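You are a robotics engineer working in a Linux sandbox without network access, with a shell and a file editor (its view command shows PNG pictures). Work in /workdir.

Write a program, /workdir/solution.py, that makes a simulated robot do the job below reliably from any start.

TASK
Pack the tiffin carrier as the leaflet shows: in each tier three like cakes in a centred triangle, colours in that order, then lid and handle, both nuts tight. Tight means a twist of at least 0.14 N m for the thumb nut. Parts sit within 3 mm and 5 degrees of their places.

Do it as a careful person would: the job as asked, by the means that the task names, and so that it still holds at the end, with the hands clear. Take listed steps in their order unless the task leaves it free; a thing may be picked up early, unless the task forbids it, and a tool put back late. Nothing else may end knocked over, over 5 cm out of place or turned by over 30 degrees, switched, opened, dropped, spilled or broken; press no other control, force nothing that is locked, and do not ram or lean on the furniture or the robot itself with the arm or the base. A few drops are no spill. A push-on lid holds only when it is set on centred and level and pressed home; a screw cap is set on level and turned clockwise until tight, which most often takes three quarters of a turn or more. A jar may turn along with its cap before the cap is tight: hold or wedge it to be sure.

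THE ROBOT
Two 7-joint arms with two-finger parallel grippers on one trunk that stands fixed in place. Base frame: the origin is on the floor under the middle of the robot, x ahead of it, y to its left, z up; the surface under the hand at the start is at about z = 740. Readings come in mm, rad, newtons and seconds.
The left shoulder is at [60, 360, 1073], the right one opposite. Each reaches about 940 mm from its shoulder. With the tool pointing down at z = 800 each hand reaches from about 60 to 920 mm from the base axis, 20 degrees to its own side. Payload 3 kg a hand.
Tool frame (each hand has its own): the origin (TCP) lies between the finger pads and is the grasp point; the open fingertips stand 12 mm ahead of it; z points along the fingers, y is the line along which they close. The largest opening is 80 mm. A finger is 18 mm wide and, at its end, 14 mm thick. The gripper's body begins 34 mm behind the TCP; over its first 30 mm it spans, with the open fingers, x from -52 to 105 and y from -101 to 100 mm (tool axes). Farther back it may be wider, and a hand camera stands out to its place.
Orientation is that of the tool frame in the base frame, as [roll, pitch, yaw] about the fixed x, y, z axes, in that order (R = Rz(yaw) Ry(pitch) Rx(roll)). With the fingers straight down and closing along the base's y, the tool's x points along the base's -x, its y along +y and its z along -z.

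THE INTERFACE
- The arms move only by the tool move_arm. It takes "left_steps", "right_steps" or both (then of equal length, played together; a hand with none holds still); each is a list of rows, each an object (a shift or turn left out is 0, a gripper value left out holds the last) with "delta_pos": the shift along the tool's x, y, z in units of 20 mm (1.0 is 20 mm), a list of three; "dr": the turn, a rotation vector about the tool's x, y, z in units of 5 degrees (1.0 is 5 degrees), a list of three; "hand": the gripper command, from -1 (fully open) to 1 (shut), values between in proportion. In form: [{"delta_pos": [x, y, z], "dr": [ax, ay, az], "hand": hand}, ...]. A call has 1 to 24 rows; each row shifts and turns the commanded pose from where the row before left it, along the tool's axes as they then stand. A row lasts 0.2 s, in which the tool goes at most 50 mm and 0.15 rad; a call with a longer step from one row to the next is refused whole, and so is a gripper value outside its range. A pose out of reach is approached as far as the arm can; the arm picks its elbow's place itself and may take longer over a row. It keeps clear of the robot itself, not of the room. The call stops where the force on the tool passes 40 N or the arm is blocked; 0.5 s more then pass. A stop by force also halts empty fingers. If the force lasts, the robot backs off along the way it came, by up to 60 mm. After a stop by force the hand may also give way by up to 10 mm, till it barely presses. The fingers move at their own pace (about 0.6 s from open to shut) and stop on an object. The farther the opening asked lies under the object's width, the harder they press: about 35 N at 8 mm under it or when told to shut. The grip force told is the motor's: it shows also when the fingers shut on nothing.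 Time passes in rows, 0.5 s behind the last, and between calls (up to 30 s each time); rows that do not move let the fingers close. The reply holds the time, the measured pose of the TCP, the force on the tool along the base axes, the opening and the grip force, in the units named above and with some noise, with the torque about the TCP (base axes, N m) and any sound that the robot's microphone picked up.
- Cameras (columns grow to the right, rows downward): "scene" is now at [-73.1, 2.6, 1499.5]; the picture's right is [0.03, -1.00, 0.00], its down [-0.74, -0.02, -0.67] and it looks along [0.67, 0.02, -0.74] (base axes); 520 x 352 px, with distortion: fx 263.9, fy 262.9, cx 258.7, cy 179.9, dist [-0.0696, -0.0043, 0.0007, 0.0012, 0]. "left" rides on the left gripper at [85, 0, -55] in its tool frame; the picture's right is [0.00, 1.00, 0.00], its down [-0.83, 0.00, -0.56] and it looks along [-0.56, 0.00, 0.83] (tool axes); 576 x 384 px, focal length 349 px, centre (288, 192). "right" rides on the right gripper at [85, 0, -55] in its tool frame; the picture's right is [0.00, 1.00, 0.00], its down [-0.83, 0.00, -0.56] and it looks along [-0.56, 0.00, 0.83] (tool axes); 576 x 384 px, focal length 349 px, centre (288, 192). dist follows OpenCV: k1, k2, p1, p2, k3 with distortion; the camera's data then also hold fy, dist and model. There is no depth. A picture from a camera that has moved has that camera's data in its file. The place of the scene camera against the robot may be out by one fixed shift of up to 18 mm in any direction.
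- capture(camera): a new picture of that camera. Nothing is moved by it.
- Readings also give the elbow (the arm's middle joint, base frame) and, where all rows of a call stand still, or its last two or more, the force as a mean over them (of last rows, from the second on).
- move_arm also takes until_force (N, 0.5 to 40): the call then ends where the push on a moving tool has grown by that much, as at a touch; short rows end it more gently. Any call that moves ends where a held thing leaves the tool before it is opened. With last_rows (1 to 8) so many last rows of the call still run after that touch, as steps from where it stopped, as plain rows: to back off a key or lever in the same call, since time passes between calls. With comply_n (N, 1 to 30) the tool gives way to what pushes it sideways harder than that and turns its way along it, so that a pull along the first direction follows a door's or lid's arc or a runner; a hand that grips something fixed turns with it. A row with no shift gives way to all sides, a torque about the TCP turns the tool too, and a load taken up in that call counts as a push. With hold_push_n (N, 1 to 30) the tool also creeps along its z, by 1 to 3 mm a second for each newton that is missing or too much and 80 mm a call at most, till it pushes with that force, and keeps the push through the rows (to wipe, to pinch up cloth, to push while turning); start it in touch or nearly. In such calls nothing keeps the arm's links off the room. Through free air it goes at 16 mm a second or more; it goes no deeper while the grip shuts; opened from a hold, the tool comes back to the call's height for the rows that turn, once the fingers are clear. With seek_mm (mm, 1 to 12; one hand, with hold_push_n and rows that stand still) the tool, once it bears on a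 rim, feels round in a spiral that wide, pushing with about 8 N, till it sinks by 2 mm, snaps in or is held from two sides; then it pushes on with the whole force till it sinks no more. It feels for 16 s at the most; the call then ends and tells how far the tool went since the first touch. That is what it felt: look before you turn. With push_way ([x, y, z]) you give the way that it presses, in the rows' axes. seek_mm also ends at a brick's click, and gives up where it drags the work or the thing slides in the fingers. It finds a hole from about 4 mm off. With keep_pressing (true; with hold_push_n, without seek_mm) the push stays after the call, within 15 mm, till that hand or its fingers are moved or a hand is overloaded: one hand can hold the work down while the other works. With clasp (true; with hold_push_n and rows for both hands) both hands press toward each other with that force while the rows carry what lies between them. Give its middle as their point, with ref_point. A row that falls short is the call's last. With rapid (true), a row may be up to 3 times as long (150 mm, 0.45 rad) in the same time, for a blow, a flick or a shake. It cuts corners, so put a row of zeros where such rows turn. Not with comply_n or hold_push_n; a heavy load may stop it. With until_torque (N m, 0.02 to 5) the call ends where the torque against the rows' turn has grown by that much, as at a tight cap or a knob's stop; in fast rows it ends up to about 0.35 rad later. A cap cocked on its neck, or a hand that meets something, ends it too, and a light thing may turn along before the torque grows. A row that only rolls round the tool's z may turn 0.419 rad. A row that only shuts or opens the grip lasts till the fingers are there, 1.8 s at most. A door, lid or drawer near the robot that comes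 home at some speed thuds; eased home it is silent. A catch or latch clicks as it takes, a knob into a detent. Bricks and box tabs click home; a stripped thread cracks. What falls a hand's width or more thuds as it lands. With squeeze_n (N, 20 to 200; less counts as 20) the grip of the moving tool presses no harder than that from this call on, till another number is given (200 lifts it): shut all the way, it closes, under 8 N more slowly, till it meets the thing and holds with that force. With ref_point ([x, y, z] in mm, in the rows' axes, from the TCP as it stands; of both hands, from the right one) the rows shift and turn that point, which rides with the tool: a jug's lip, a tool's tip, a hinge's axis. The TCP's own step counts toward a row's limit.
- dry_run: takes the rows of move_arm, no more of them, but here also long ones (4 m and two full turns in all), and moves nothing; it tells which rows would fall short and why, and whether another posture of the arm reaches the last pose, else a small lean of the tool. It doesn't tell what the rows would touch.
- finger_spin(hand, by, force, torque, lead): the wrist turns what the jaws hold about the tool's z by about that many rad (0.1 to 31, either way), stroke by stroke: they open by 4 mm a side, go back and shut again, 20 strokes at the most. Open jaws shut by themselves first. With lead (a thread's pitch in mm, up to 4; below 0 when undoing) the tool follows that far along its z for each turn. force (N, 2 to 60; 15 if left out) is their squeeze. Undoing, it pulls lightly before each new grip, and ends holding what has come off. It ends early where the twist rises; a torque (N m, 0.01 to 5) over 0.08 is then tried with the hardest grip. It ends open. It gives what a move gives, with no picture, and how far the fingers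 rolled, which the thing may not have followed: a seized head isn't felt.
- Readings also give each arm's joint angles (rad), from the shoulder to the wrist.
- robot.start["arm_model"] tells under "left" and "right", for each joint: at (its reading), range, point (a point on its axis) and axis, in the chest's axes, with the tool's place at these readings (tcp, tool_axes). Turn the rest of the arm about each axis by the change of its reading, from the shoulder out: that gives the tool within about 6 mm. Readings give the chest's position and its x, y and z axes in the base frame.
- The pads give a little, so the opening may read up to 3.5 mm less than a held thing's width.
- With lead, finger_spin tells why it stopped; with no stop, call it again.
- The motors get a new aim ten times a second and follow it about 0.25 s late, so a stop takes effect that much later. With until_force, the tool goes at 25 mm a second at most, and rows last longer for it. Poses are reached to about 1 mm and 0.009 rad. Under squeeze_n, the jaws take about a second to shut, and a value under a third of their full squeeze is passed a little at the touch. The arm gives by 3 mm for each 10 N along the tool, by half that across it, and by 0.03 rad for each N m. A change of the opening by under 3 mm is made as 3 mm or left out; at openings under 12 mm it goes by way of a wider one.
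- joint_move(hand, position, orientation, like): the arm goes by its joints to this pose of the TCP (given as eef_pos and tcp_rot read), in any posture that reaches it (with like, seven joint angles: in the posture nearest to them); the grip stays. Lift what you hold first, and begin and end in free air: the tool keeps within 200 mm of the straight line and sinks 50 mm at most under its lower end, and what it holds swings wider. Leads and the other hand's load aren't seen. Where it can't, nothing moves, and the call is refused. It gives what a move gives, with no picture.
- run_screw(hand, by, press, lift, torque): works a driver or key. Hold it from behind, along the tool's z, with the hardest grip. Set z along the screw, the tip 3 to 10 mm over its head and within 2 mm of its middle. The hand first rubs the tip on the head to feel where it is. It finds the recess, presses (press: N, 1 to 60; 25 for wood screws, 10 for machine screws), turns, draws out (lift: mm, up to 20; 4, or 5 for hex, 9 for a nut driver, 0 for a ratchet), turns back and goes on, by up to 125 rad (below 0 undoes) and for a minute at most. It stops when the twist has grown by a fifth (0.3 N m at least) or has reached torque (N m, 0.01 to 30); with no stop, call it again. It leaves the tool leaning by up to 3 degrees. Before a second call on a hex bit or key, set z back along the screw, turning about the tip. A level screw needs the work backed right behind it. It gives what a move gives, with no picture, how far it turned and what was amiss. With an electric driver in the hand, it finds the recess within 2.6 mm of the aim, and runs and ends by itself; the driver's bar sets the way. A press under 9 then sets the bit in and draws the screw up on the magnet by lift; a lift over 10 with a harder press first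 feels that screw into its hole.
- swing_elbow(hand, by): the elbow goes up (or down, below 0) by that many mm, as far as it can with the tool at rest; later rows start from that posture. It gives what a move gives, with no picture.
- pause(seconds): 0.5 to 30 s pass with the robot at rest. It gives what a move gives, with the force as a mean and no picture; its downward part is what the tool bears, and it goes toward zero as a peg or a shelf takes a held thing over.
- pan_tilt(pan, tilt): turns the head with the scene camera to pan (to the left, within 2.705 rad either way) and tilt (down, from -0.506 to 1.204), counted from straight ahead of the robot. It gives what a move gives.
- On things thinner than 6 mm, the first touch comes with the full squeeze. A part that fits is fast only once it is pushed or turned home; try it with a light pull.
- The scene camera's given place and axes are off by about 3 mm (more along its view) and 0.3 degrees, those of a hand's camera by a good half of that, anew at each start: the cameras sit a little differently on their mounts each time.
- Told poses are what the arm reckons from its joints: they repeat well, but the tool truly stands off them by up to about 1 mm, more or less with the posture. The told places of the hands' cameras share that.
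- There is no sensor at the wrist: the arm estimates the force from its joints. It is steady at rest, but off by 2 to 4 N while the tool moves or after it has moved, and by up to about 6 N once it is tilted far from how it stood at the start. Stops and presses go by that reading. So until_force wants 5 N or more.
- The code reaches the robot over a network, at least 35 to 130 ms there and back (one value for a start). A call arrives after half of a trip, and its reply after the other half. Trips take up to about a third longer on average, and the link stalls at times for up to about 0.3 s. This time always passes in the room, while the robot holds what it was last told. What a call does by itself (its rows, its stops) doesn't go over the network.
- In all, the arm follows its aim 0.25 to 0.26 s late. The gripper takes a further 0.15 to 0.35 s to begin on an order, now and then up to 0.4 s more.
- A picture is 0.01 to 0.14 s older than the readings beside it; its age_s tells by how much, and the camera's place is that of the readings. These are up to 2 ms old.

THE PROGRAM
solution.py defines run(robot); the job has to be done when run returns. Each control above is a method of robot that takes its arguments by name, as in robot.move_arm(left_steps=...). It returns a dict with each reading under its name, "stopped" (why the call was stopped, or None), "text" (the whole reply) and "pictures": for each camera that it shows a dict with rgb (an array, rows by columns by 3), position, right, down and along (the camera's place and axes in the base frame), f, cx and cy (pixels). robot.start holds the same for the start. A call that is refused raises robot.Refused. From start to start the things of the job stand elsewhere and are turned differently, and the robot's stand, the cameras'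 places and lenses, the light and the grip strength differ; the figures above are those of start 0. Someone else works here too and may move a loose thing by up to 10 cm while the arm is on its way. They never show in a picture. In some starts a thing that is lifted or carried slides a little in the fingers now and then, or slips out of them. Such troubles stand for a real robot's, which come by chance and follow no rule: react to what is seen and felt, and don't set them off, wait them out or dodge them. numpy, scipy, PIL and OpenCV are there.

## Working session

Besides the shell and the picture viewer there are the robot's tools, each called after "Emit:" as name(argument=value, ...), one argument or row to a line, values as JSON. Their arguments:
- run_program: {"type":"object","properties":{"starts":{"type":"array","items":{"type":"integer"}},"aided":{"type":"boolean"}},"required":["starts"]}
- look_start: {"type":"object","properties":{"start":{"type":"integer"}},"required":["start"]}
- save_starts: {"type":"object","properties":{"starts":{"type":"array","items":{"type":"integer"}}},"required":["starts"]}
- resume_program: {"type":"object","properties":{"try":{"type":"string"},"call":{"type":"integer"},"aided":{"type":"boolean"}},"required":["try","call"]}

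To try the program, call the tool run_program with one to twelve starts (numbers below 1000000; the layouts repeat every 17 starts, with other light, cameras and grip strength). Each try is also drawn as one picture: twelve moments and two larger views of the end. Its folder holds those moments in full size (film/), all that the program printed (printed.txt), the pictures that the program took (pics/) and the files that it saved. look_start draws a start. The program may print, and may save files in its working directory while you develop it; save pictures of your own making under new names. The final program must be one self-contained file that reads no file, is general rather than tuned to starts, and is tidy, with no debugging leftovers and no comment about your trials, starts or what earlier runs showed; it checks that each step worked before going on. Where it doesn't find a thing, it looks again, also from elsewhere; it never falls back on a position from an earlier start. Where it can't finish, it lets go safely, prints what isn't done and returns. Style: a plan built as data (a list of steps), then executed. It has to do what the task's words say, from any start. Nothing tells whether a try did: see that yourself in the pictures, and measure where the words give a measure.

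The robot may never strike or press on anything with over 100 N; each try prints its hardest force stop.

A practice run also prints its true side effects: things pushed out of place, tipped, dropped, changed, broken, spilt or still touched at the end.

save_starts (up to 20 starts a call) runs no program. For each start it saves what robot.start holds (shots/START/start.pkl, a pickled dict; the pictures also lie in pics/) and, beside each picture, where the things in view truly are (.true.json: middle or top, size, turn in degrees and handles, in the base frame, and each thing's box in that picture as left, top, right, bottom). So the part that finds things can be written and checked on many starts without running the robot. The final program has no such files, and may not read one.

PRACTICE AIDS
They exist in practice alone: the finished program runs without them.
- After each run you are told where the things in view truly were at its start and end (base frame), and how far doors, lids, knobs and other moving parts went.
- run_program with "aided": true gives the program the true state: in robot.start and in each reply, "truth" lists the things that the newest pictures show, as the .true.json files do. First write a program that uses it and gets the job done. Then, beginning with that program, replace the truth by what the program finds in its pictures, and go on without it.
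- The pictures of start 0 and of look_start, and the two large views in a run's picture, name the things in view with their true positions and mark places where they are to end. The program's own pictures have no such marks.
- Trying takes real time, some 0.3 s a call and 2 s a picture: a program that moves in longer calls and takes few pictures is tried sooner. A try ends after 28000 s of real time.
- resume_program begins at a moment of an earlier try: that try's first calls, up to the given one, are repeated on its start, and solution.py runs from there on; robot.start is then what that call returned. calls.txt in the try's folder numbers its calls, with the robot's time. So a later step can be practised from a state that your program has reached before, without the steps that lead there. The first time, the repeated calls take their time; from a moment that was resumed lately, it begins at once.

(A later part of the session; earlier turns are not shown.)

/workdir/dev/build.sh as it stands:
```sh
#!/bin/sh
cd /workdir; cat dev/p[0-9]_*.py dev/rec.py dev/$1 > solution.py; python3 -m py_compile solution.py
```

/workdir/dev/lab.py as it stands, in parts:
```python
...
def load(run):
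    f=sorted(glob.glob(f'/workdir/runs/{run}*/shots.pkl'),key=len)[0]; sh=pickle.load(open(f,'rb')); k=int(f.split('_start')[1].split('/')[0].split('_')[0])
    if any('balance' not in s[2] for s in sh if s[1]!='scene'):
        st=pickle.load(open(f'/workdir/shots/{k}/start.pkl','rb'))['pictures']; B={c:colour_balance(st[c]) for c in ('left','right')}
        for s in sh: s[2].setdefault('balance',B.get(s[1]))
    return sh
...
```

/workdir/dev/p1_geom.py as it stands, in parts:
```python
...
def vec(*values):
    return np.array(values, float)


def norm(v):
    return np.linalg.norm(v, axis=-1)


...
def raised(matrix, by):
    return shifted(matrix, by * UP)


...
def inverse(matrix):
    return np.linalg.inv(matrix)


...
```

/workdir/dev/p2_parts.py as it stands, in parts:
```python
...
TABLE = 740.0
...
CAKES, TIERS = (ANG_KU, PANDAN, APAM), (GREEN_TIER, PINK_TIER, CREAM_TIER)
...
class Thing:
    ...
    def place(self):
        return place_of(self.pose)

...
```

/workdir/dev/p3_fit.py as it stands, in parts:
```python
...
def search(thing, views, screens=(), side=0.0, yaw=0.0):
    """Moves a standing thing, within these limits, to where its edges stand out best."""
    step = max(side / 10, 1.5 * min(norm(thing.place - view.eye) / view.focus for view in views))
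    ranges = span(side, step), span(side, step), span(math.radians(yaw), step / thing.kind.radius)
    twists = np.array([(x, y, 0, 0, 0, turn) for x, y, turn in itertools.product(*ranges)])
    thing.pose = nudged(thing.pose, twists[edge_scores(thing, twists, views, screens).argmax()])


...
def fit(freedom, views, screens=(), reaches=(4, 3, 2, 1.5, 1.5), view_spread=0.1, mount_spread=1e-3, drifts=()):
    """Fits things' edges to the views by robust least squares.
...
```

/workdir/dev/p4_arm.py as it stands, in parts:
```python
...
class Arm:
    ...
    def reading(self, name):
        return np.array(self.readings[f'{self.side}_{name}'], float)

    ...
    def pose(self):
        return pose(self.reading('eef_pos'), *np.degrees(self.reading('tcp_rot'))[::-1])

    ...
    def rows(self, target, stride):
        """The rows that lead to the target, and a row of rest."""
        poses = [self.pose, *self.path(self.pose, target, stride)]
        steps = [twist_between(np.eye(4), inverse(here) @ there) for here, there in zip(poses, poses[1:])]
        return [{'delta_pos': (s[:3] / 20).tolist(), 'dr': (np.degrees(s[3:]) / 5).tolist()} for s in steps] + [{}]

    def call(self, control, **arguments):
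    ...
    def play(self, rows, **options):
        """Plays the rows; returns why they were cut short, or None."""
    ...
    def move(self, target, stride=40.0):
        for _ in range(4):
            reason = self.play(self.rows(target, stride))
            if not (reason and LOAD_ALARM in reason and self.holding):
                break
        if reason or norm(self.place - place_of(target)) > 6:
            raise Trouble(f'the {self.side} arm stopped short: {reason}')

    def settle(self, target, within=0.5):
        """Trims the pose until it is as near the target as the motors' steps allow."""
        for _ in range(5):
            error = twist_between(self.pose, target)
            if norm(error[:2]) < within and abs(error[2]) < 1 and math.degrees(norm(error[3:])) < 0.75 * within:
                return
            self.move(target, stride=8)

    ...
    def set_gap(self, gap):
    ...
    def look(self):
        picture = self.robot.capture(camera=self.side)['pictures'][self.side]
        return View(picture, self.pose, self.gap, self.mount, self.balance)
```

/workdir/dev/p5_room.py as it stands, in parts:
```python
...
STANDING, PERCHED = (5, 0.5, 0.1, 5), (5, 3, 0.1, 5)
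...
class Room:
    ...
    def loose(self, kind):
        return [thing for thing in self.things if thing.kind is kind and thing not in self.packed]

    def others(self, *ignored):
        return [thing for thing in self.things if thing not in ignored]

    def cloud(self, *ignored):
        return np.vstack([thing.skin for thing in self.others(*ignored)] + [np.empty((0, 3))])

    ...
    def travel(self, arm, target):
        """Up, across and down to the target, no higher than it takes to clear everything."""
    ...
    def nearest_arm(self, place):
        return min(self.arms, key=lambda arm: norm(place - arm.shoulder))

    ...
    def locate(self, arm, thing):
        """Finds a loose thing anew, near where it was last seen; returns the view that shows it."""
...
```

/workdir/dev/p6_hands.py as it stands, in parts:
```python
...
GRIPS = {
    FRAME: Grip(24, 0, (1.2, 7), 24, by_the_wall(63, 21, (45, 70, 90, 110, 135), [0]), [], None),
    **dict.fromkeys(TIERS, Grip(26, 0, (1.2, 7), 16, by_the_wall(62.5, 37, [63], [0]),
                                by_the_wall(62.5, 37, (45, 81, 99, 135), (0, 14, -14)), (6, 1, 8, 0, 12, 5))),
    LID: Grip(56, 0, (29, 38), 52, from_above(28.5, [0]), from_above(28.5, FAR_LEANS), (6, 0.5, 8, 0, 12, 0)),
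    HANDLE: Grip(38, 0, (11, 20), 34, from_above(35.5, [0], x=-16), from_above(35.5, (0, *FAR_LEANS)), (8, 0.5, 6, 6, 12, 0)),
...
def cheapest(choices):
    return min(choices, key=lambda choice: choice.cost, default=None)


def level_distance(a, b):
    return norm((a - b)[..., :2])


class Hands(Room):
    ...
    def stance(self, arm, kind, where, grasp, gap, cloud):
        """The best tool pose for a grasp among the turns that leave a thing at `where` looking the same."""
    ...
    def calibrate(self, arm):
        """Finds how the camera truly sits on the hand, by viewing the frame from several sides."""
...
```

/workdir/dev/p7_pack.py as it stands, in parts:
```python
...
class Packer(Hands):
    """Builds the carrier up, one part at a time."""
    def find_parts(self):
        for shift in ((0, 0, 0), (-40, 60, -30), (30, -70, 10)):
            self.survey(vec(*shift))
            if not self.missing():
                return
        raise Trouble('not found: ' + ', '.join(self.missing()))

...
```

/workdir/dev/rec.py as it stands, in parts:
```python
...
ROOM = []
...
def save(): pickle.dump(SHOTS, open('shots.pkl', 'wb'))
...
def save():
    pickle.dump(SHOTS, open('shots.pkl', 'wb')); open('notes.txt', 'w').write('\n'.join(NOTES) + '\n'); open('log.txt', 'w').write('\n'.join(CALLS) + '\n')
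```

```bash
cd /workdir; for d in runs/023*; do echo $d; cat $d/t.txt; done
```

```text
runs/023_start0
ang 32 32.6/2.3 32.6/2.5 32.3/2.8 32.6/2.0! 32.6/3.2 32.3/2.6 32.3/0.0! | 32.3/1.6 [-1.3 -0.4 20. ]
ang 31.5 32.0/2.2 31.3/1.4! 31.6/1.7 32.0/1.9 31.6/1.8! 32.0/1.4 30.9/2.0! | 30.9/2.6 [-0.8  0.  19.1]
ang 31 31.6/1.5 31.3/2.4 31.3/2.5! 25.8/15.7! 31.3/2.2 30.9/0.3! 31.6/2.0 STOP | 30.6/0.1 [-0.8 -1.  59.4]
ang 30.5 30.9/2.3 25.8/17.8! 30.9/2.5! 25.8/18.0! 30.9/1.5 30.6/2.4 27.2/22.8! | 30.3/0.1 [-0.4  0.9 59. ]
ang 30 30.6/2.3 30.3/2.5 30.3/2.2! 30.3/2.2 25.5/17.9! 25.2/16.9! 30.6/1.7 | 30.6/1.7 [ 1.5  0.1 19.4]
ang 29 29.6/3.3 29.2/2.8 29.2/3.4! 29.6/3.2 29.2/2.7 28.9/0.8! 28.9/0.3! | 29.6/2.6 [ 1.8  1.1 19.3]
pandan 32 32.6/3.5 32.6/4.0 32.6/3.7 32.6/3.3 32.6/3.4 32.6/3.5 32.6/3.5 | 32.6/3.3 [ 0.2  0.  21.4]
pandan 31.5 32.6/3.2 32.6/3.6 32.6/3.4 32.6/3.5 32.6/3.5 32.6/3.1 32.6/3.3 | 32.6/3.0 [-0.4  0.6 21.7]
pandan 31 32.0/4.8 32.0/3.6 32.3/3.7 32.3/3.4 27.2/20.5! 29.2/4.5! 31.6/1.3 | 31.6/1.3 [ 0.8  0.  22.4]
pandan 30.5 30.9/2.1 30.6/2.3 25.2/16.3! 30.9/1.3 29.9/2.9! 29.9/2.8! 28.6/4.3! | 31.6/0.0 [ 0.1  0.3 62.5]
pandan 30 30.3/2.1! 30.3/0.9 29.2/3.0! 36.0/3.1! 24.8/14.9! 30.3/1.9 24.8/16.0! | 29.6/0.1 [-3.6 -0.7 66.8]
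pandan 29 29.2/2.4 28.9/1.6! 29.2/2.0! 28.9/1.6! 29.6/1.9 29.2/2.5 24.1/16.9! | 29.2/0.0 [-4.1 -0.3 66.6]
runs/023_start17
ang 32 32.7/2.6 32.4/2.8 26.9/15.9! 32.0/1.4! 32.2/1.1 29.9/4.4! 32.2/1.6 | 32.2/1.6 [ 0.4  0.4 18.9]
ang 31.5 31.5/1.4! 32.0/1.0 26.0/15.7! 31.7/0.9 29.2/3.7! 31.5/1.1! 32.0/1.0 | 32.0/1.2 [-0.4 -0.2 18.6]
ang 31 31.5/1.1 25.5/16.4! 29.0/4.2! 31.3/1.4 28.8/4.4! 31.1/1.2! 31.5/1.5 | 31.5/1.3 [-0.7 -1.2 19.1]
ang 30.5 30.8/1.4 25.3/16.9! 30.6/1.7! 30.8/1.5 25.3/16.5! 30.6/2.0! 30.8/1.4 | 30.8/1.6 [-0.8 -0.3 18.9]
ang 30 30.4/1.7 28.3/5.0! 30.6/1.1 30.1/2.3! 30.6/1.7 25.1/17.0! 30.4/1.7 | 30.4/1.3 [-1.  -0.8 19.1]
ang 29 28.3/32.5! 29.4/2.0 29.2/2.3! 28.8/1.3! 29.4/1.8 29.2/2.3! 29.4/1.7 | 29.4/1.9 [-0.9 -0.8 19.4]
pandan 32 32.4/3.3 26.0/13.3! 32.2/0.7! 32.2/0.7 30.6/1.6 32.0/1.4! 32.2/1.2! | 32.2/1.2 [ 0.6 -0.7 22.1]
pandan 31.5 31.5/1.9! 31.7/1.0 29.2/4.2! 31.5/2.2! 31.7/0.8 30.4/2.5! 31.5/0.9! | 31.5/1.0 [-0.2 -0.2 21.9]
pandan 31 31.1/2.2! 31.5/1.5 29.9/2.8! 31.3/1.7 29.0/4.2! 31.3/1.7 29.0/4.4! | 31.7/0.1 [-0.9  1.  61.5]
pandan 30.5 27.1/23.3! 30.6/0.8 28.1/3.9! 30.4/0.7! 30.6/0.5 28.3/4.5 30.4/1.5! | 30.6/1.3 [ 1.8 -0.7 29.1]
pandan 30 23.9/14.2! 30.1/1.0! 30.4/0.6 29.0/2.3 30.1/1.3 24.2/13.9! 28.5/2.4 | 28.5/2.9 [ 2.1 -0.1 26.5]
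pandan 29 29.2/2.1 28.8/0.9! 29.4/1.7 29.0/2.0! 29.4/1.0 29.0/1.9! 29.4/1.3 | 29.4/1.4 [ 2.2 -0.6 27.2]
apam 32 32.7/2.3 32.4/2.9 26.7/15.2! 29.9/3.9! 32.2/1.1 29.9/4.6! 32.0/1.5! | 32.0/1.2 [ 0.2 -0.2 22.1]
apam 31.5 26.0/15.0! 41.4/1.3! 31.7/1.2 25.8/14.0! 29.2/4.7! 31.5/1.0! 32.0/0.9 | 32.0/1.1 [ 0.3  0.1 22. ]
apam 31 31.3/1.0 29.0/4.9! 31.1/1.4! 31.5/1.8 25.5/16.4! 29.0/4.4! 31.1/1.4! | 31.1/1.5 [-0.6  0.3 22.1]
apam 30.5 30.6/1.8! 31.1/1.3 30.6/1.5! 30.8/1.6 25.1/16.5! 25.1/14.6! 24.8/15.2! | 30.8/1.1 [ 0.1 -0.3 24. ]
apam 30 30.1/1.5 29.9/1.5! 30.4/1.4 24.6/15.7! 27.6/2.2! 30.6/1.2 29.2/2.7! | 29.2/2.4 [ 0.4 -0.2 22.1]
apam 29 27.6/29.9! 29.2/1.7 27.1/4.5! 27.6/29.1! 28.3/3.3! 23.9/17.1! 29.2/1.7 | 29.2/1.8 [ 0.4 -0.1 22. ]
```

```bash
cd /workdir; cat > dev/e6.py <<'E'
def run(robot):
    H = Packer(robot); ROOM.append(H)
    def g(arm, gap):
        r = arm.call('move_arm', **{arm.side + '_steps': [{'hand': 1 - gap / 40}, {}]})
        return '%.1f/%.1f%s' % (arm.gap, arm.reading('grip_force'), '!' if r['stopped'] else '')
    out = open('t.txt', 'w')
    try:
        H.find_parts()
        for arm in H.arms:
            todo = [(t, a) for kind in CAKES for t, a in zip(H.loose(kind), (30.5, 29.5, 28.5)) if H.nearest_arm(t.place) is arm]
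            for thing, a in todo:
                grip = GRIPS[thing.kind]
                try:
                    H.locate(arm, thing)
                    pick = cheapest([H.stance(arm, thing.kind, thing.pose, grasp, 52, H.cloud(thing)) for grasp in grip.fine + grip.rough]).tool
                    if pick is None: continue
                    grasp = inverse(thing.pose) @ pick
                    H.travel(arm, raised(pick, 50)); arm.set_gap(52)
                    v = [arm.look()]; search(thing, v, H.others(thing), side=5); fit({thing: PERCHED}, v, H.others(thing))
                    thing.pose[2, 3] = TABLE if thing.place[2] < TABLE + 3 else TABLE + 6
                    tool = thing.pose @ grasp; arm.settle(raised(tool, 28)); arm.move(tool, 8); arm.settle(tool)
                    line = []
                    for o in (52, 52, 52, 52, 41, 41, 41, 52):
                        g(arm, o); line.append(g(arm, a))
                    for t in (raised(tool, 25), raised(tool, 150), raised(tool, 40)):
                        if arm.play(arm.rows(t, 10 if t[2, 3] < 790 else 40)): line.append('STOP')
                    arm.call('pause', seconds=5)
                    out.write('%s %s %s | %.1f/%.1f' % (thing.kind.name[:3], a, ' '.join(line), arm.gap, arm.reading('grip_force')))
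                    arm.settle(tool); g(arm, 52); out.write(' %s\n' % g(arm, 36)); g(arm, 52); arm.move(raised(tool, 60)); out.flush()
                except Trouble as e: out.write('TROUBLE %s\n' % e)
    finally: save()
E
sh dev/build.sh e6.py
```

```text
(no output)
```

Emit:
run_program(
  starts=[17,18],
  aided=true,
)

```text
start 17: the program ran to its end; ended at 557 s after 383 calls; force stops 0; side effects: tingkat red0 broken; tingkat red2 broken; tingkat yellow1 broken; picture: runs/024_start17/film.png
truly, at the start (base frame, mm): tiffin frame middle [643.0, 101.0, 830.0], turned -92.0 degrees; tiffin tier middle [695.0, 310.0, 763.0], turned -78.0 degrees; ang ku cake middle [422.0, 40.0, 751.0], turned -162.0 degrees; ang ku cake middle [785.0, -260.0, 751.0], turned -114.0 degrees; ang ku cake middle [414.0, -215.0, 751.0], turned -58.0 degrees; tiffin tier middle [718.0, -113.0, 763.0], turned -94.0 degrees; pandan cup cake middle [573.0, -229.0, 757.0], turned -112.0 degrees; pandan cup cake middle [417.0, -132.0, 751.0], turned 4.0 degrees; pandan cup cake middle [685.0, -339.0, 751.0], turned 87.0 degrees; tiffin tier middle [828.0, 552.0, 763.0], turned -171.0 degrees; apam cake middle [416.0, 145.0, 753.0], turned 149.0 degrees; apam cake middle [717.0, -273.0, 753.0], turned 84.0 degrees; apam cake middle [537.0, -60.0, 759.0], turned -111.0 degrees; tiffin lid middle [493.0, 315.0, 755.0], turned -117.0 degrees; tiffin handle middle [503.0, 95.0, 762.0], turned -110.0 degrees; thumb nut middle [859.0, 350.0, 747.0], turned 42.0 degrees
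truly, at the end (base frame, mm): tiffin frame middle [643.0, 101.0, 830.0], turned -92.0 degrees; tiffin tier middle [695.0, 310.0, 763.0], turned -78.0 degrees; ang ku cake middle [423.0, 42.0, 751.0], turned -163.0 degrees; ang ku cake middle [413.0, -214.0, 751.0], turned -57.0 degrees; tiffin tier middle [718.0, -113.0, 763.0], turned -94.0 degrees; pandan cup cake middle [572.0, -228.0, 757.0], turned -111.0 degrees; pandan cup cake middle [417.0, -131.0, 751.0], turned 5.0 degrees; pandan cup cake middle [684.0, -338.0, 751.0], turned 87.0 degrees; tiffin tier middle [828.0, 552.0, 763.0], turned -171.0 degrees; apam cake middle [419.0, 145.0, 753.0], turned 149.0 degrees; apam cake middle [715.0, -272.0, 753.0], turned 87.0 degrees; apam cake middle [536.0, -59.0, 759.0], turned -110.0 degrees; tiffin lid middle [493.0, 315.0, 755.0], turned -117.0 degrees; tiffin handle middle [503.0, 95.0, 762.0], turned -110.0 degrees; thumb nut middle [743.0, -332.0, 747.0], turned 87.0 degrees; kuih board middle [525.0, -185.0, 743.0], turned -90.0 degrees

start 18: the program ran to its end; ended at 567 s after 389 calls; force stops 0; side effects: tingkat red0 broken; tingkat green0 broken; tingkat green2 broken; tingkat yellow1 broken; tingkat yellow2 broken; picture: runs/024_start18/film.png
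truly, at the start (base frame, mm): tiffin frame middle [671.0, 48.0, 830.0], turned -77.0 degrees; tiffin tier middle [686.0, 250.0, 763.0], turned 178.0 degrees; ang ku cake middle [559.0, -221.0, 757.0], turned -50.0 degrees; ang ku cake middle [836.0, -362.0, 751.0], turned -113.0 degrees; ang ku cake middle [713.0, -333.0, 751.0], turned -42.0 degrees; tiffin tier middle [726.0, -187.0, 763.0], turned 30.0 degrees; pandan cup cake middle [485.0, -227.0, 757.0], turned -2.0 degrees; pandan cup cake middle [798.0, -46.0, 751.0], turned -70.0 degrees; pandan cup cake middle [467.0, -339.0, 757.0], turned 141.0 degrees; tiffin tier middle [739.0, 509.0, 763.0], turned -29.0 degrees; apam cake middle [462.0, 119.0, 753.0], turned 110.0 degrees; apam cake middle [512.0, -457.0, 753.0], turned 128.0 degrees; apam cake middle [719.0, -426.0, 753.0], turned -77.0 degrees; tiffin lid middle [502.0, 284.0, 755.0], turned -81.0 degrees; tiffin handle middle [528.0, 42.0, 762.0], turned -82.0 degrees; thumb nut middle [735.0, 348.0, 747.0], turned 106.0 degrees
truly, at the end (base frame, mm): tiffin frame middle [671.0, 48.0, 830.0], turned -77.0 degrees; tiffin tier middle [686.0, 250.0, 763.0], turned 178.0 degrees; ang ku cake middle [559.0, -220.0, 757.0], turned -51.0 degrees; ang ku cake middle [839.0, -356.0, 751.0], turned -111.0 degrees; ang ku cake middle [713.0, -331.0, 751.0], turned -55.0 degrees; tiffin tier middle [726.0, -187.0, 763.0], turned 30.0 degrees; pandan cup cake middle [485.0, -226.0, 757.0], turned -2.0 degrees; pandan cup cake middle [796.0, -46.0, 751.0], turned -70.0 degrees; pandan cup cake middle [467.0, -339.0, 757.0], turned 141.0 degrees; tiffin tier middle [739.0, 509.0, 763.0], turned -29.0 degrees; apam cake middle [462.0, 118.0, 753.0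], turned 111.0 degrees; apam cake middle [512.0, -457.0, 753.0], turned 129.0 degrees; apam cake middle [719.0, -425.0, 753.0], turned -76.0 degrees; tiffin lid middle [502.0, 284.0, 755.0], turned -81.0 degrees; tiffin handle middle [528.0, 42.0, 762.0], turned -82.0 degrees; thumb nut middle [735.0, 348.0, 747.0], turned 106.0 degrees
```

```bash
cd /workdir; for d in runs/024*; do echo $d; cat $d/t.txt; done
```

```text
runs/024_start17
red 29.5 29.2/0.1! 29.9/1.8 29.9/1.8! 24.8/18.9! 29.4/0.9! 29.7/1.0 29.9/0.4 28.1/2.3 | 28.1/2.2 36.1/0.0
yel 28.5 29.9/6.0 30.4/5.9 30.1/6.4 29.9/7.1 30.6/5.1 30.1/5.9 29.9/6.9 30.6/5.1 | 30.6/5.8 36.6/0.1
red 30.5 31.5/5.3 31.7/5.1 32.0/4.1 28.8/28.5! 30.6/2.6! 31.1/1.7 30.6/1.8 30.6/1.7! | 30.8/1.8 35.9/0.0
red 28.5 30.6/6.6 30.4/6.9 30.4/7.1 30.1/7.0 30.1/7.1 30.1/7.3 30.1/7.9 30.1/7.6 | 30.1/7.3 36.3/0.6
gre 30.5 31.3/4.4 31.5/3.9 31.5/3.9 31.5/4.3 31.7/3.9 31.7/3.9 31.7/3.9 31.7/4.1 | 31.7/3.9 35.9/0.8
gre 29.5 31.3/4.8 30.6/6.1 31.1/4.5 30.6/5.6 31.1/5.5 30.6/5.8 31.1/4.9 30.6/5.0 | 30.6/5.7 35.6/0.1
gre 28.5 30.4/6.8 30.4/6.8 30.1/6.5 30.1/7.6 30.1/7.4 29.9/7.1 29.9/7.3 29.9/7.9 | 29.9/7.7 36.1/0.2
yel 30.5 31.3/5.0 31.5/4.2 31.5/4.2 31.7/4.1 31.7/4.1 31.7/4.2 32.0/3.5 28.3/27.4! | 30.8/0.0 35.6/0.0
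yel 29.5 30.8/4.5 31.1/4.8 30.6/5.2 30.8/4.6 31.1/4.5 30.6/5.6 30.8/5.1 31.1/4.1 | 31.1/4.5 36.1/0.2
runs/024_start18
yel 28.5 30.2/8.5 30.0/9.1 30.4/8.1 30.0/9.2 30.2/8.2 30.0/9.7 29.3/10.9 30.0/9.4 | 30.0/9.0 36.1/0.6
red 30.5 31.6/5.8 31.1/7.4 29.3/31.8 30.2/3.7! 30.9/3.4 30.2/3.8! 30.9/2.9 30.2/4.0! | 30.2/3.8 36.1/0.0
red 29.5 30.1/2.6! 29.7/1.1 28.6/2.4! 29.8/0.7 30.0/0.9 28.6/1.1 28.1/2.1! 29.3/0.2 | 29.1/0.0 36.1/0.1
red 28.5 28.3/1.2! 28.3/0.1 28.3/0.1 28.3/0.0 28.3/0.0 28.4/0.2 28.6/0.1 28.4/0.0 | 28.4/0.0 36.3/0.1
gre 30.5 31.5/5.7 29.0/29.9! 25.9/19.5! 30.4/4.2! 31.2/3.0 30.9/3.1 30.9/3.7 30.5/3.9! | 30.4/3.7 36.4/0.1
gre 29.5 29.7/1.0! 29.0/2.6! 29.5/1.2! 29.0/3.0! 29.5/2.3! 28.8/2.2! 29.3/2.6! 29.7/1.6 | 29.7/1.6 35.7/0.1
gre 28.5 24.4/21.0! 29.0/3.1 28.8/3.2 28.4/4.3! 29.1/2.0 28.8/3.3 23.9/20.2! 28.1/4.0! | 28.1/4.1 36.3/0.0
yel 30.5 31.4/5.6 31.6/5.1 25.5/18.0! 30.8/1.9 30.2/2.5! 30.7/2.3 30.1/2.8! 30.7/2.3 | 30.7/2.1 35.7/0.0
yel 29.5 25.3/19.5! 30.0/3.0 24.9/19.6! 29.1/4.2! 30.0/3.0 29.7/3.5 29.4/3.4! 30.1/2.7 | 30.1/3.0 36.1/0.0
```

```bash
cd /workdir; grep -v -E "^(time|left_|right_|chest|head|left joints)" runs/018_start0/t.txt | sort | uniq -c | cut -c1-300; python3 - <<'E'
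import re,glob
for f in sorted(glob.glob('/workdir/runs/024*/log.txt')):
    prev=0; out=[]
    for l in open(f):
        t=float(l.split()[1]); m=re.search(r'n2 \[([\d.]+)\].*gap ([\d.]+) grip ([\d.]+) (.*)',l)
        if m and float(m[1])<31: out.append('%.1f:%s/%s%s'%(t-prev,m[2],m[3],('!'+m[4][15]) if m[4] else ''))
        if m and float(m[1])==36: print(' '.join(out)); out=[]
        prev=t
E
```

```text
     11 stopped in row 2 (left hand): the held thing left the tool; the commanded pose is now the measured one
2.5:29.2/0.1!2 1.4:29.9/1.8 1.9:29.9/1.8!2 2.1:24.8/18.9!2 1.3:29.4/0.9!2 1.1:29.7/1.0 1.3:29.9/0.4 1.4:28.1/2.3
1.4:29.9/6.0 1.4:30.4/5.9 1.5:30.1/6.4 1.3:29.9/7.1 1.3:30.6/5.1 1.3:30.1/5.9 1.3:29.9/6.9 1.6:30.6/5.1
1.5:31.5/5.3 1.5:31.7/5.1 1.4:32.0/4.1 2.1:28.8/28.5!2 1.6:30.6/2.6!2 1.3:31.1/1.7 1.3:30.6/1.8 1.6:30.6/1.7!2
1.2:30.6/6.6 1.3:30.4/6.9 1.3:30.4/7.1 1.3:30.1/7.0 1.3:30.1/7.1 1.1:30.1/7.3 1.3:30.1/7.9 1.4:30.1/7.6
1.3:31.3/4.4 1.5:31.5/3.9 1.7:31.5/3.9 1.3:31.5/4.3 1.3:31.7/3.9 1.3:31.7/3.9 1.3:31.7/3.9 1.4:31.7/4.1
1.4:31.3/4.8 1.4:30.6/6.1 1.6:31.1/4.5 1.4:30.6/5.6 1.4:31.1/5.5 2.2:30.6/5.8 1.4:31.1/4.9 1.4:30.6/5.0
1.4:30.4/6.8 1.2:30.4/6.8 1.4:30.1/6.5 1.5:30.1/7.6 1.3:30.1/7.4 1.4:29.9/7.1 1.4:29.9/7.3 1.4:29.9/7.9
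1.5:31.3/5.0 1.5:31.5/4.2 1.3:31.5/4.2 1.3:31.7/4.1 1.4:31.7/4.1 1.8:31.7/4.2 1.4:32.0/3.5 2.2:28.3/27.4!2
1.4:30.8/4.5 1.2:31.1/4.8 1.3:30.6/5.2 1.3:30.8/4.6 1.3:31.1/4.5 1.1:30.6/5.6 1.3:30.8/5.1 1.3:31.1/4.1
1.4:30.2/8.5 1.9:30.0/9.1 2.1:30.4/8.1 1.9:30.0/9.2 1.4:30.2/8.2 1.9:30.0/9.7 1.2:29.3/10.9 1.8:30.0/9.4
1.4:31.6/5.8 1.4:31.1/7.4 1.4:29.3/31.8 1.5:30.2/3.7!2 1.3:30.9/3.4 1.3:30.2/3.8!2 1.4:30.9/2.9 1.9:30.2/4.0!2
1.6:30.1/2.6!2 1.4:29.7/1.1 1.1:28.6/2.4!2 1.3:29.8/0.7 1.1:30.0/0.9 1.5:28.6/1.1 1.0:28.1/2.1!2 1.3:29.3/0.2
1.9:28.3/1.2!2 1.4:28.3/0.1 1.6:28.3/0.1 1.4:28.3/0.0 1.3:28.3/0.0 1.3:28.4/0.2 1.4:28.6/0.1 1.4:28.4/0.0
1.4:31.5/5.7 2.2:29.0/29.9!2 1.4:25.9/19.5!2 1.5:30.4/4.2!2 1.2:31.2/3.0 1.3:30.9/3.1 1.3:30.9/3.7 1.5:30.5/3.9!2
1.6:29.7/1.0!2 1.4:29.0/2.6!2 1.3:29.5/1.2!2 1.4:29.0/3.0!2 1.2:29.5/2.3!2 1.2:28.8/2.2!2 1.4:29.3/2.6!2 1.4:29.7/1.6
1.5:24.4/21.0!2 1.3:29.0/3.1 1.4:28.8/3.2 1.5:28.4/4.3!2 1.2:29.1/2.0 1.4:28.8/3.3 1.2:23.9/20.2!2 1.7:28.1/4.0!2
1.4:31.4/5.6 1.5:31.6/5.1 1.3:25.5/18.0!2 1.2:30.8/1.9 1.3:30.2/2.5!2 1.6:30.7/2.3 1.3:30.1/2.8!2 1.4:30.7/2.3
1.6:25.3/19.5!2 1.3:30.0/3.0 1.3:24.9/19.6!2 1.4:29.1/4.2!2 1.3:30.0/3.0 1.5:29.7/3.5 1.3:29.4/3.4!2 1.3:30.1/2.7
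```

```bash
cd /workdir; cat > solution.py <<'E'
import pickle, time
import numpy as np
def run(robot):
    def g(gap, **k):
        return robot.move_arm(left_steps=[{'hand': 1 - gap / 40}, {}], **k)
    def s(r): return '%.1f/%.1f%s' % (r['left_finger_gap'], r['left_grip_force'], '!' if r['stopped'] else '')
    out = open('t.txt', 'w'); strips = []
    for k in range(10):
        r = g(80); t0 = r['time']
        r = robot.move_arm(left_steps=[{'hand': 1 - 32.5 / 40}], right_steps=[{'delta_pos': [0, 0, (-1) ** k]}]); line = ['%.1f:' % (r['time'] - t0) + s(r)]
        strips.append([robot.capture(camera='left')['pictures']['left']['rgb'][295:300].mean(0) for _ in range(16)])
        r = robot.pause(seconds=0.5); line.append('%.1f:' % (r['time'] - t0) + s(r))
        print(' '.join(line), file=out)
    pickle.dump(strips, open('strips.pkl', 'wb'))
    for name, steps, k in (('squeeze', (52, 32.5), {'squeeze_n': 20}), ('plain', (52, 32.5), {'squeeze_n': 200}), ('steps', (41, 35.5, 32.5), {})):
        line = []
        for _ in range(14):
            for gap in steps:
                t0 = r['time']; r = g(gap, **k)
            line.append('%.1f:' % (r['time'] - t0) + s(r))
        print(name, ' '.join(line), file=out)
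    g(52)
E
```

```text
(no output)
```

Emit:
resume_program(
  try="017_start0",
  call=152,
  aided=false,
)

```text
start 0: the program ran to its end; ended at 478 s after 289 calls; force stops 0; side effects: none; picture: runs/025_start0/film.png
truly, at the start (base frame, mm): tiffin frame middle [643.0, 101.0, 830.0], turned -92.0 degrees; tiffin tier middle [695.0, 310.0, 763.0], turned -78.0 degrees; ang ku cake middle [422.0, 40.0, 751.0], turned -162.0 degrees; ang ku cake middle [785.0, -260.0, 751.0], turned -114.0 degrees; ang ku cake middle [414.0, -215.0, 751.0], turned -58.0 degrees; tiffin tier middle [718.0, -113.0, 763.0], turned -94.0 degrees; pandan cup cake middle [573.0, -229.0, 757.0], turned -112.0 degrees; pandan cup cake middle [417.0, -132.0, 751.0], turned 4.0 degrees; pandan cup cake middle [685.0, -339.0, 751.0], turned 87.0 degrees; tiffin tier middle [828.0, 552.0, 763.0], turned -171.0 degrees; apam cake middle [416.0, 145.0, 753.0], turned 149.0 degrees; apam cake middle [717.0, -273.0, 753.0], turned 84.0 degrees; apam cake middle [537.0, -60.0, 759.0], turned -111.0 degrees; tiffin lid middle [493.0, 315.0, 755.0], turned -117.0 degrees; tiffin handle middle [503.0, 95.0, 762.0], turned -110.0 degrees; thumb nut middle [859.0, 350.0, 747.0], turned 42.0 degrees
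truly, at the end (base frame, mm): tiffin frame middle [643.0, 101.0, 830.0], turned -92.0 degrees; tiffin tier middle [642.0, 102.0, 771.0], turned -92.0 degrees; ang ku cake middle [422.0, 40.0, 751.0], turned -162.0 degrees; ang ku cake middle [785.0, -260.0, 751.0], turned -114.0 degrees; ang ku cake middle [639.0, 281.0, 751.0], turned 28.0 degrees; tiffin tier middle [718.0, -113.0, 763.0], turned -94.0 degrees; pandan cup cake middle [573.0, -229.0, 757.0], turned -112.0 degrees; pandan cup cake middle [417.0, -132.0, 751.0], turned 4.0 degrees; pandan cup cake middle [685.0, -339.0, 751.0], turned 87.0 degrees; apam cake middle [416.0, 145.0, 753.0], turned 149.0 degrees; apam cake middle [717.0, -273.0, 753.0], turned 84.0 degrees; apam cake middle [537.0, -60.0, 759.0], turned -111.0 degrees; tiffin lid middle [493.0, 315.0, 755.0], turned -117.0 degrees; tiffin handle middle [503.0, 95.0, 762.0], turned -110.0 degrees; thumb nut middle [743.0, -332.0, 747.0], turned 87.0 degrees; leaflet middle [941.0, 9.0, 873.0], turned -92.0 degrees
```

```bash
cd /workdir; d=$(ls -d runs/025*); cat $d/t.txt; cat > tmp/strips.py <<'E'
import pickle,numpy as np,sys,glob
S=pickle.load(open(glob.glob(f'/workdir/runs/{sys.argv[1]}*/strips.pkl')[0],'rb'))
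for s in S:
    o=[]
    for row in s:
        w=np.clip((row.min(1)-95)/30,0,1)*(row.max(1)-row.min(1)<45); x=np.arange(576)
        l=(w*x)[20:240].sum()/w[20:240].sum(); r=(w*x)[336:560].sum()/w[336:560].sum()
        o.append(33.3+(r-l-205)*0.295)
    print(' '.join('%.1f'%v for v in o))
E
python3 tmp/strips.py 025
```

```text
1.6:33.0/2.4 4.5:33.0/2.0
1.4:31.6/8.5 4.3:32.6/1.9
1.4:33.0/1.2 4.4:33.0/1.5
2.0:32.6/1.1! 4.9:32.6/1.1
1.4:32.6/2.1 4.4:32.6/1.7
1.3:33.0/1.2 4.3:33.0/1.4
1.4:31.6/8.1 4.3:33.0/1.2
1.8:31.6/2.9! 4.8:31.6/2.6
1.4:33.0/1.7 4.4:33.0/1.6
1.4:32.0/2.5! 4.5:32.0/2.1
squeeze 2.0:30.3/4.1! 2.2:32.6/1.1! 1.8:32.6/1.0! 2.1:32.6/0.6 2.8:33.7/0.2 2.3:32.6/1.4 2.2:30.3/4.0! 2.7:32.6/1.6 2.1:33.0/1.0 1.9:26.9/14.1! 2.7:33.0/1.2 1.9:32.6/1.8! 1.7:33.0/1.4 2.0:32.6/1.1
plain 1.3:42.5/0.0! 1.4:32.6/1.3 1.4:30.3/3.3! 1.2:32.6/1.4 1.8:30.3/2.4! 1.4:32.6/1.2 2.1:26.9/12.9! 1.2:31.3/2.9 1.4:32.6/1.3 1.6:26.9/13.3! 1.8:26.9/13.3! 2.1:33.0/1.2 1.3:26.9/14.4! 1.5:26.9/14.4!
steps 1.2:31.3/2.4! 1.0:32.6/1.9 1.2:30.3/3.5! 1.7:32.6/1.3! 1.6:34.7/2.8! 1.4:32.6/1.1! 1.5:32.6/1.5 1.0:31.6/3.1 1.0:32.6/1.3 1.6:31.3/2.9 1.0:32.6/1.4 1.6:33.0/1.1 1.0:29.2/22.5 1.5:31.3/2.2
33.0 33.0 33.0 33.1 33.1 33.1 33.0 33.0 33.0 33.1 33.0 33.1 33.1 33.0 33.1 33.0
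31.3 31.1 43.1 43.1 42.1 33.7 33.5 32.3 30.6 27.4 26.7 30.5 32.2 32.3 32.5 32.7
33.0 33.1 33.0 33.0 33.0 33.0 33.1 33.0 33.0 33.0 33.0 33.0 33.1 33.1 33.0 33.0
32.7 32.8 32.8 32.9 32.8 32.8 32.8 32.8 32.8 32.8 32.8 32.8 32.8 32.8 32.8 32.7
33.0 33.0 32.9 32.9 32.9 33.0 33.0 33.0 33.0 33.0 33.0 33.0 33.0 33.0 33.0 33.0
33.0 33.1 33.0 33.1 33.1 33.1 33.1 33.1 33.1 33.1 33.1 33.1 33.1 33.1 33.1 33.1
31.3 30.5 30.3 30.3 30.3 30.3 33.7 33.7 33.7 33.7 33.4 32.1 31.6 32.7 33.0 33.1
31.6 31.7 31.6 31.6 31.6 31.6 31.6 31.6 31.6 31.6 31.6 31.6 31.6 31.6 31.6 31.6
33.0 33.1 33.0 33.0 33.0 33.1 33.0 33.0 33.0 33.0 33.0 33.1 33.0 33.0 33.0 33.0
31.8 31.8 31.9 31.9 31.9 31.9 31.9 31.9 31.9 31.9 31.9 31.9 31.9 31.8 31.9 31.9
```

```bash
cd /workdir; cat > solution.py <<'E'
import pickle, time
import numpy as np
def run(robot):
    def g(gap, **k):
        return robot.move_arm(left_steps=[{'hand': 1 - gap / 40}, {}], **k)
    def s(r): return '%.1f/%.1f%s' % (r['left_finger_gap'], r['left_grip_force'], '!' if r['stopped'] else '')
    out = open('t.txt', 'w'); strips = []
    for k, a in enumerate((40, 40, 34.5, 34.5, 34.5, 34.5, 32.5, 32.5, 32.5, 32.5, 32.5, 32.5, 30, 30, 30, 30)):
        r = g(80); t0 = r['time']
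        r = robot.move_arm(left_steps=[{'hand': 1 - a / 40, 'delta_pos': [0, 0, -0.1 * (-1) ** k]}]); line = ['%.1f:' % (r['time'] - t0) + s(r)]
        strips.append([robot.capture(camera='left')['pictures']['left']['rgb'][295:300].mean(0) for _ in range(14)])
        r = robot.pause(seconds=0.5); line.append('%.1f:' % (r['time'] - t0) + s(r))
        print(a, ' '.join(line), file=out)
    pickle.dump(strips, open('strips.pkl', 'wb'))
    g(52)
E
```

```text
(no output)
```

Emit:
resume_program(
  try="017_start0",
  call=152,
  aided=false,
)

```text
start 0: the program ran to its end; ended at 365 s after 273 calls; force stops 0; side effects: none; picture: runs/026_start0/film.png
truly, at the start (base frame, mm): tiffin frame middle [643.0, 101.0, 830.0], turned -92.0 degrees; tiffin tier middle [695.0, 310.0, 763.0], turned -78.0 degrees; ang ku cake middle [422.0, 40.0, 751.0], turned -162.0 degrees; ang ku cake middle [785.0, -260.0, 751.0], turned -114.0 degrees; ang ku cake middle [414.0, -215.0, 751.0], turned -58.0 degrees; tiffin tier middle [718.0, -113.0, 763.0], turned -94.0 degrees; pandan cup cake middle [573.0, -229.0, 757.0], turned -112.0 degrees; pandan cup cake middle [417.0, -132.0, 751.0], turned 4.0 degrees; pandan cup cake middle [685.0, -339.0, 751.0], turned 87.0 degrees; tiffin tier middle [828.0, 552.0, 763.0], turned -171.0 degrees; apam cake middle [416.0, 145.0, 753.0], turned 149.0 degrees; apam cake middle [717.0, -273.0, 753.0], turned 84.0 degrees; apam cake middle [537.0, -60.0, 759.0], turned -111.0 degrees; tiffin lid middle [493.0, 315.0, 755.0], turned -117.0 degrees; tiffin handle middle [503.0, 95.0, 762.0], turned -110.0 degrees; thumb nut middle [859.0, 350.0, 747.0], turned 42.0 degrees
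truly, at the end (base frame, mm): tiffin frame middle [643.0, 101.0, 830.0], turned -92.0 degrees; tiffin tier middle [642.0, 102.0, 771.0], turned -92.0 degrees; ang ku cake middle [422.0, 40.0, 751.0], turned -162.0 degrees; ang ku cake middle [785.0, -260.0, 751.0], turned -114.0 degrees; ang ku cake middle [641.0, 279.0, 751.0], turned 31.0 degrees; tiffin tier middle [718.0, -113.0, 763.0], turned -94.0 degrees; pandan cup cake middle [573.0, -229.0, 757.0], turned -112.0 degrees; pandan cup cake middle [417.0, -132.0, 751.0], turned 4.0 degrees; pandan cup cake middle [685.0, -339.0, 751.0], turned 87.0 degrees; apam cake middle [416.0, 145.0, 753.0], turned 149.0 degrees; apam cake middle [717.0, -273.0, 753.0], turned 84.0 degrees; apam cake middle [537.0, -60.0, 759.0], turned -111.0 degrees; tiffin lid middle [493.0, 315.0, 755.0], turned -117.0 degrees; tiffin handle middle [503.0, 95.0, 762.0], turned -110.0 degrees; thumb nut middle [743.0, -332.0, 747.0], turned 87.0 degrees; leaflet middle [941.0, 9.0, 873.0], turned -92.0 degrees
```

```bash
cd /workdir; d=$(ls -d runs/026*); python3 tmp/strips.py 026 | paste $d/t.txt -
```

```text
40 1.4:39.8/0.1 4.3:39.8/0.1	40.3 40.3 40.3 40.3 40.3 40.3 40.3 40.3 40.3 40.3 40.3 40.3 40.3 40.3
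40 1.3:39.8/0.0 4.0:39.8/0.0	40.3 40.3 40.3 40.3 40.3 40.3 40.3 40.3 40.3 40.3 40.3 40.3 40.3 40.3
34.5 1.4:32.6/2.4 4.2:35.7/0.1	32.7 32.7 32.7 32.7 35.9 35.9 35.9 35.9 35.9 35.9 35.9 35.9 35.9 35.9
34.5 1.3:34.7/0.0 4.2:34.7/0.5	34.9 34.9 34.9 34.9 34.8 34.8 34.8 34.8 34.8 34.9 34.9 34.9 34.9 34.9
34.5 1.3:34.3/0.3 4.1:34.3/1.0	34.7 34.7 34.7 34.6 34.7 34.7 34.6 34.7 34.6 34.6 34.7 34.6 34.7 34.6
34.5 1.3:34.3/0.7 4.0:34.3/0.4	34.6 34.6 34.6 34.6 34.6 34.6 34.6 34.5 34.6 34.6 34.6 34.6 34.6 34.5
32.5 1.4:33.0/2.0 4.1:33.0/1.9	33.1 33.1 33.2 33.1 33.1 33.1 33.1 33.1 33.1 33.1 33.1 33.1 33.1 33.1
32.5 1.3:33.0/1.6 4.1:33.0/1.5	33.2 33.2 33.2 33.2 33.2 33.2 33.2 33.2 33.2 33.2 33.2 33.2 33.3 33.2
32.5 1.5:33.0/1.3 4.3:33.0/1.5	33.1 33.1 33.1 33.0 33.0 33.0 33.0 33.1 33.0 33.1 33.0 33.0 33.0 33.0
32.5 1.3:32.6/7.2 4.0:33.0/0.9	31.9 30.9 30.6 30.6 30.6 30.6 33.7 33.8 33.9 34.1 34.1 33.1 32.4 32.4
32.5 1.4:32.6/1.5 4.1:32.6/1.2	33.0 33.0 33.0 33.0 33.0 32.9 33.0 32.9 32.9 32.9 32.9 32.9 32.9 33.0
32.5 1.4:32.6/1.8 4.2:32.6/1.9	32.7 32.7 32.7 32.7 32.7 32.7 32.7 32.8 32.7 32.7 32.7 32.7 32.7 32.7
30 1.5:30.6/4.2 4.5:30.6/3.7	30.7 30.7 30.7 30.7 30.8 30.8 30.7 30.7 30.7 30.8 30.7 30.7 30.8 30.7
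30 1.4:30.9/3.4 4.1:30.9/3.9	30.9 30.9 30.8 30.9 30.9 30.9 30.9 30.9 30.9 30.9 30.9 30.9 30.9 30.9
30 1.6:30.9/3.6 4.4:30.9/3.0	30.9 31.0 31.0 31.0 31.0 31.0 31.0 31.0 31.0 31.0 31.0 31.1 31.1 31.1
30 1.3:30.9/4.2 4.0:30.9/3.9	30.8 30.9 30.9 30.9 30.9 30.9 30.9 30.9 30.9 30.9 30.8 30.9 30.9 30.9
```

```bash
cd /workdir; cat > dev/e6.py <<'E'
def run(robot):
    H = Packer(robot); ROOM.append(H)
    def g(arm, gap):
        r = arm.call('move_arm', **{arm.side + '_steps': [{'hand': 1 - gap / 40}, {}]})
        return '%.1f/%.1f%s' % (arm.gap, arm.reading('grip_force'), '!' if r['stopped'] else '')
    out = open('t.txt', 'w')
    try:
        H.find_parts()
        for arm in H.arms: H.calibrate(arm)
        for arm in H.arms:
            todo = [t for kind in CAKES for t in H.loose(kind) if H.nearest_arm(t.place) is arm and level_distance(t.place, arm.shoulder) < 720]
            for n, thing in enumerate(todo):
                grip = GRIPS[thing.kind]
                def cake(): return min((t for t in robot.capture(camera=arm.side)['truth'] if 'cake' in t['name']), key=lambda t: norm(t['centre'] - arm.place))
                try:
                    H.locate(arm, thing)
                    pick = cheapest([H.stance(arm, thing.kind, thing.pose, grasp, 52, H.cloud(thing)) for grasp in grip.fine[:1]]).tool
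                    if pick is None: continue
                    grasp = inverse(thing.pose) @ pick
                    H.travel(arm, raised(pick, 50)); arm.set_gap(52)
                    v = [arm.look()]; search(thing, v, H.others(thing), side=5); fit({thing: PERCHED}, v, H.others(thing))
                    thing.pose[2, 3] = TABLE if thing.place[2] < TABLE + 3 else TABLE + 6
                    tool = thing.pose @ grasp; line = []
                    for a in (33.5, 32.5):
                        arm.move(raised(tool, 28), 8); g(arm, 41); g(arm, a); arm.settle(raised(tool, 20)); f0 = arm.reading('contact_force')[2]
                        why = arm.play(arm.rows(tool, 3))
                        line.append('W%s %s F%.1f %.1f/%.1f' % (a, 'STOP' if why else '', arm.reading('contact_force')[2] - f0, arm.gap, arm.reading('grip_force')))
                        why = arm.play(arm.rows(raised(tool, 40), 10)); c = cake()
                        line.append('%s> %.1f/%.1f %s t%d |' % ('STOP' if why else '', arm.gap, arm.reading('grip_force'), np.round(arm.place - vec(*c['centre'][:2], c['foot_top_z'][0]), 1), c['tilt']))
                        arm.settle(raised(tool, max(0, arm.place[2] - c['foot_top_z'][0] - grasp[2, 3]) % 38)); g(arm, 45)
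                    arm.settle(tool)
                    for k in range(6):
                        g(arm, 41); line.append(g(arm, 35.2))
                        if arm.gap > 34.2: line[-1] += '>' + g(arm, 32.2)
                    out.write('%s %s\n' % (thing.kind.name[:3], ' '.join(line)))
                    g(arm, 52); arm.move(raised(tool, 60)); out.flush()
                except Trouble as e: out.write('TROUBLE %s\n' % e)
    finally: save()
E
sh dev/build.sh e6.py
```

```text
(no output)
```

Emit:
run_program(
  starts=[17,18],
  aided=true,
)

```text
start 17: the program ran to its end; ended at 633 s after 469 calls; force stops 0; side effects: tingkat yellow2 broken; picture: runs/027_start17/film.png
truly, at the start (base frame, mm): tiffin frame middle [643.0, 101.0, 830.0], turned -92.0 degrees; tiffin tier middle [695.0, 310.0, 763.0], turned -78.0 degrees; ang ku cake middle [422.0, 40.0, 751.0], turned -162.0 degrees; ang ku cake middle [785.0, -260.0, 751.0], turned -114.0 degrees; ang ku cake middle [414.0, -215.0, 751.0], turned -58.0 degrees; tiffin tier middle [718.0, -113.0, 763.0], turned -94.0 degrees; pandan cup cake middle [573.0, -229.0, 757.0], turned -112.0 degrees; pandan cup cake middle [417.0, -132.0, 751.0], turned 4.0 degrees; pandan cup cake middle [685.0, -339.0, 751.0], turned 87.0 degrees; tiffin tier middle [828.0, 552.0, 763.0], turned -171.0 degrees; apam cake middle [416.0, 145.0, 753.0], turned 149.0 degrees; apam cake middle [717.0, -273.0, 753.0], turned 84.0 degrees; apam cake middle [537.0, -60.0, 759.0], turned -111.0 degrees; tiffin lid middle [493.0, 315.0, 755.0], turned -117.0 degrees; tiffin handle middle [503.0, 95.0, 762.0], turned -110.0 degrees; thumb nut middle [859.0, 350.0, 747.0], turned 42.0 degrees
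truly, at the end (base frame, mm): tiffin frame middle [643.0, 101.0, 830.0], turned -92.0 degrees; tiffin tier middle [695.0, 310.0, 763.0], turned -78.0 degrees; ang ku cake middle [423.0, 39.0, 751.0], turned -165.0 degrees; ang ku cake middle [413.0, -216.0, 751.0], turned -56.0 degrees; tiffin tier middle [718.0, -113.0, 763.0], turned -94.0 degrees; pandan cup cake middle [573.0, -228.0, 757.0], turned -111.0 degrees; pandan cup cake middle [417.0, -132.0, 751.0], turned 6.0 degrees; pandan cup cake middle [685.0, -337.0, 751.0], turned 89.0 degrees; tiffin tier middle [828.0, 552.0, 763.0], turned -171.0 degrees; apam cake middle [417.0, 147.0, 753.0], turned 145.0 degrees; apam cake middle [537.0, -60.0, 758.0], turned -115.0 degrees; tiffin lid middle [493.0, 315.0, 755.0], turned -117.0 degrees; tiffin handle middle [503.0, 95.0, 762.0], turned -110.0 degrees; kuih board middle [525.0, -185.0, 743.0], turned -90.0 degrees; leaflet middle [941.0, 9.0, 873.0], turned -92.0 degrees

start 18: the program ran to its end; ended at 551 s after 405 calls; force stops 0; side effects: none; picture: runs/027_start18/film.png
truly, at the start (base frame, mm): tiffin frame middle [671.0, 48.0, 830.0], turned -77.0 degrees; tiffin tier middle [686.0, 250.0, 763.0], turned 178.0 degrees; ang ku cake middle [559.0, -221.0, 757.0], turned -50.0 degrees; ang ku cake middle [836.0, -362.0, 751.0], turned -113.0 degrees; ang ku cake middle [713.0, -333.0, 751.0], turned -42.0 degrees; tiffin tier middle [726.0, -187.0, 763.0], turned 30.0 degrees; pandan cup cake middle [485.0, -227.0, 757.0], turned -2.0 degrees; pandan cup cake middle [798.0, -46.0, 751.0], turned -70.0 degrees; pandan cup cake middle [467.0, -339.0, 757.0], turned 141.0 degrees; tiffin tier middle [739.0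, 509.0, 763.0], turned -29.0 degrees; apam cake middle [462.0, 119.0, 753.0], turned 110.0 degrees; apam cake middle [512.0, -457.0, 753.0], turned 128.0 degrees; apam cake middle [719.0, -426.0, 753.0], turned -77.0 degrees; tiffin lid middle [502.0, 284.0, 755.0], turned -81.0 degrees; tiffin handle middle [528.0, 42.0, 762.0], turned -82.0 degrees; thumb nut middle [735.0, 348.0, 747.0], turned 106.0 degrees
truly, at the end (base frame, mm): tiffin frame middle [671.0, 48.0, 830.0], turned -77.0 degrees; tiffin tier middle [686.0, 250.0, 763.0], turned 178.0 degrees; ang ku cake middle [560.0, -223.0, 757.0], turned -45.0 degrees; ang ku cake middle [836.0, -362.0, 751.0], turned -113.0 degrees; ang ku cake middle [715.0, -334.0, 751.0], turned -48.0 degrees; tiffin tier middle [726.0, -187.0, 763.0], turned 30.0 degrees; pandan cup cake middle [487.0, -228.0, 757.0], turned -4.0 degrees; pandan cup cake middle [798.0, -46.0, 751.0], turned -70.0 degrees; pandan cup cake middle [469.0, -339.0, 757.0], turned 142.0 degrees; tiffin tier middle [739.0, 509.0, 763.0], turned -29.0 degrees; apam cake middle [462.0, 121.0, 753.0], turned 110.0 degrees; apam cake middle [511.0, -458.0, 753.0], turned 135.0 degrees; apam cake middle [643.0, -449.0, 753.0], turned -73.0 degrees; tiffin lid middle [502.0, 284.0, 755.0], turned -81.0 degrees; tiffin handle middle [528.0, 42.0, 762.0], turned -82.0 degrees; thumb nut middle [735.0, 348.0, 747.0], turned 106.0 degrees
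```

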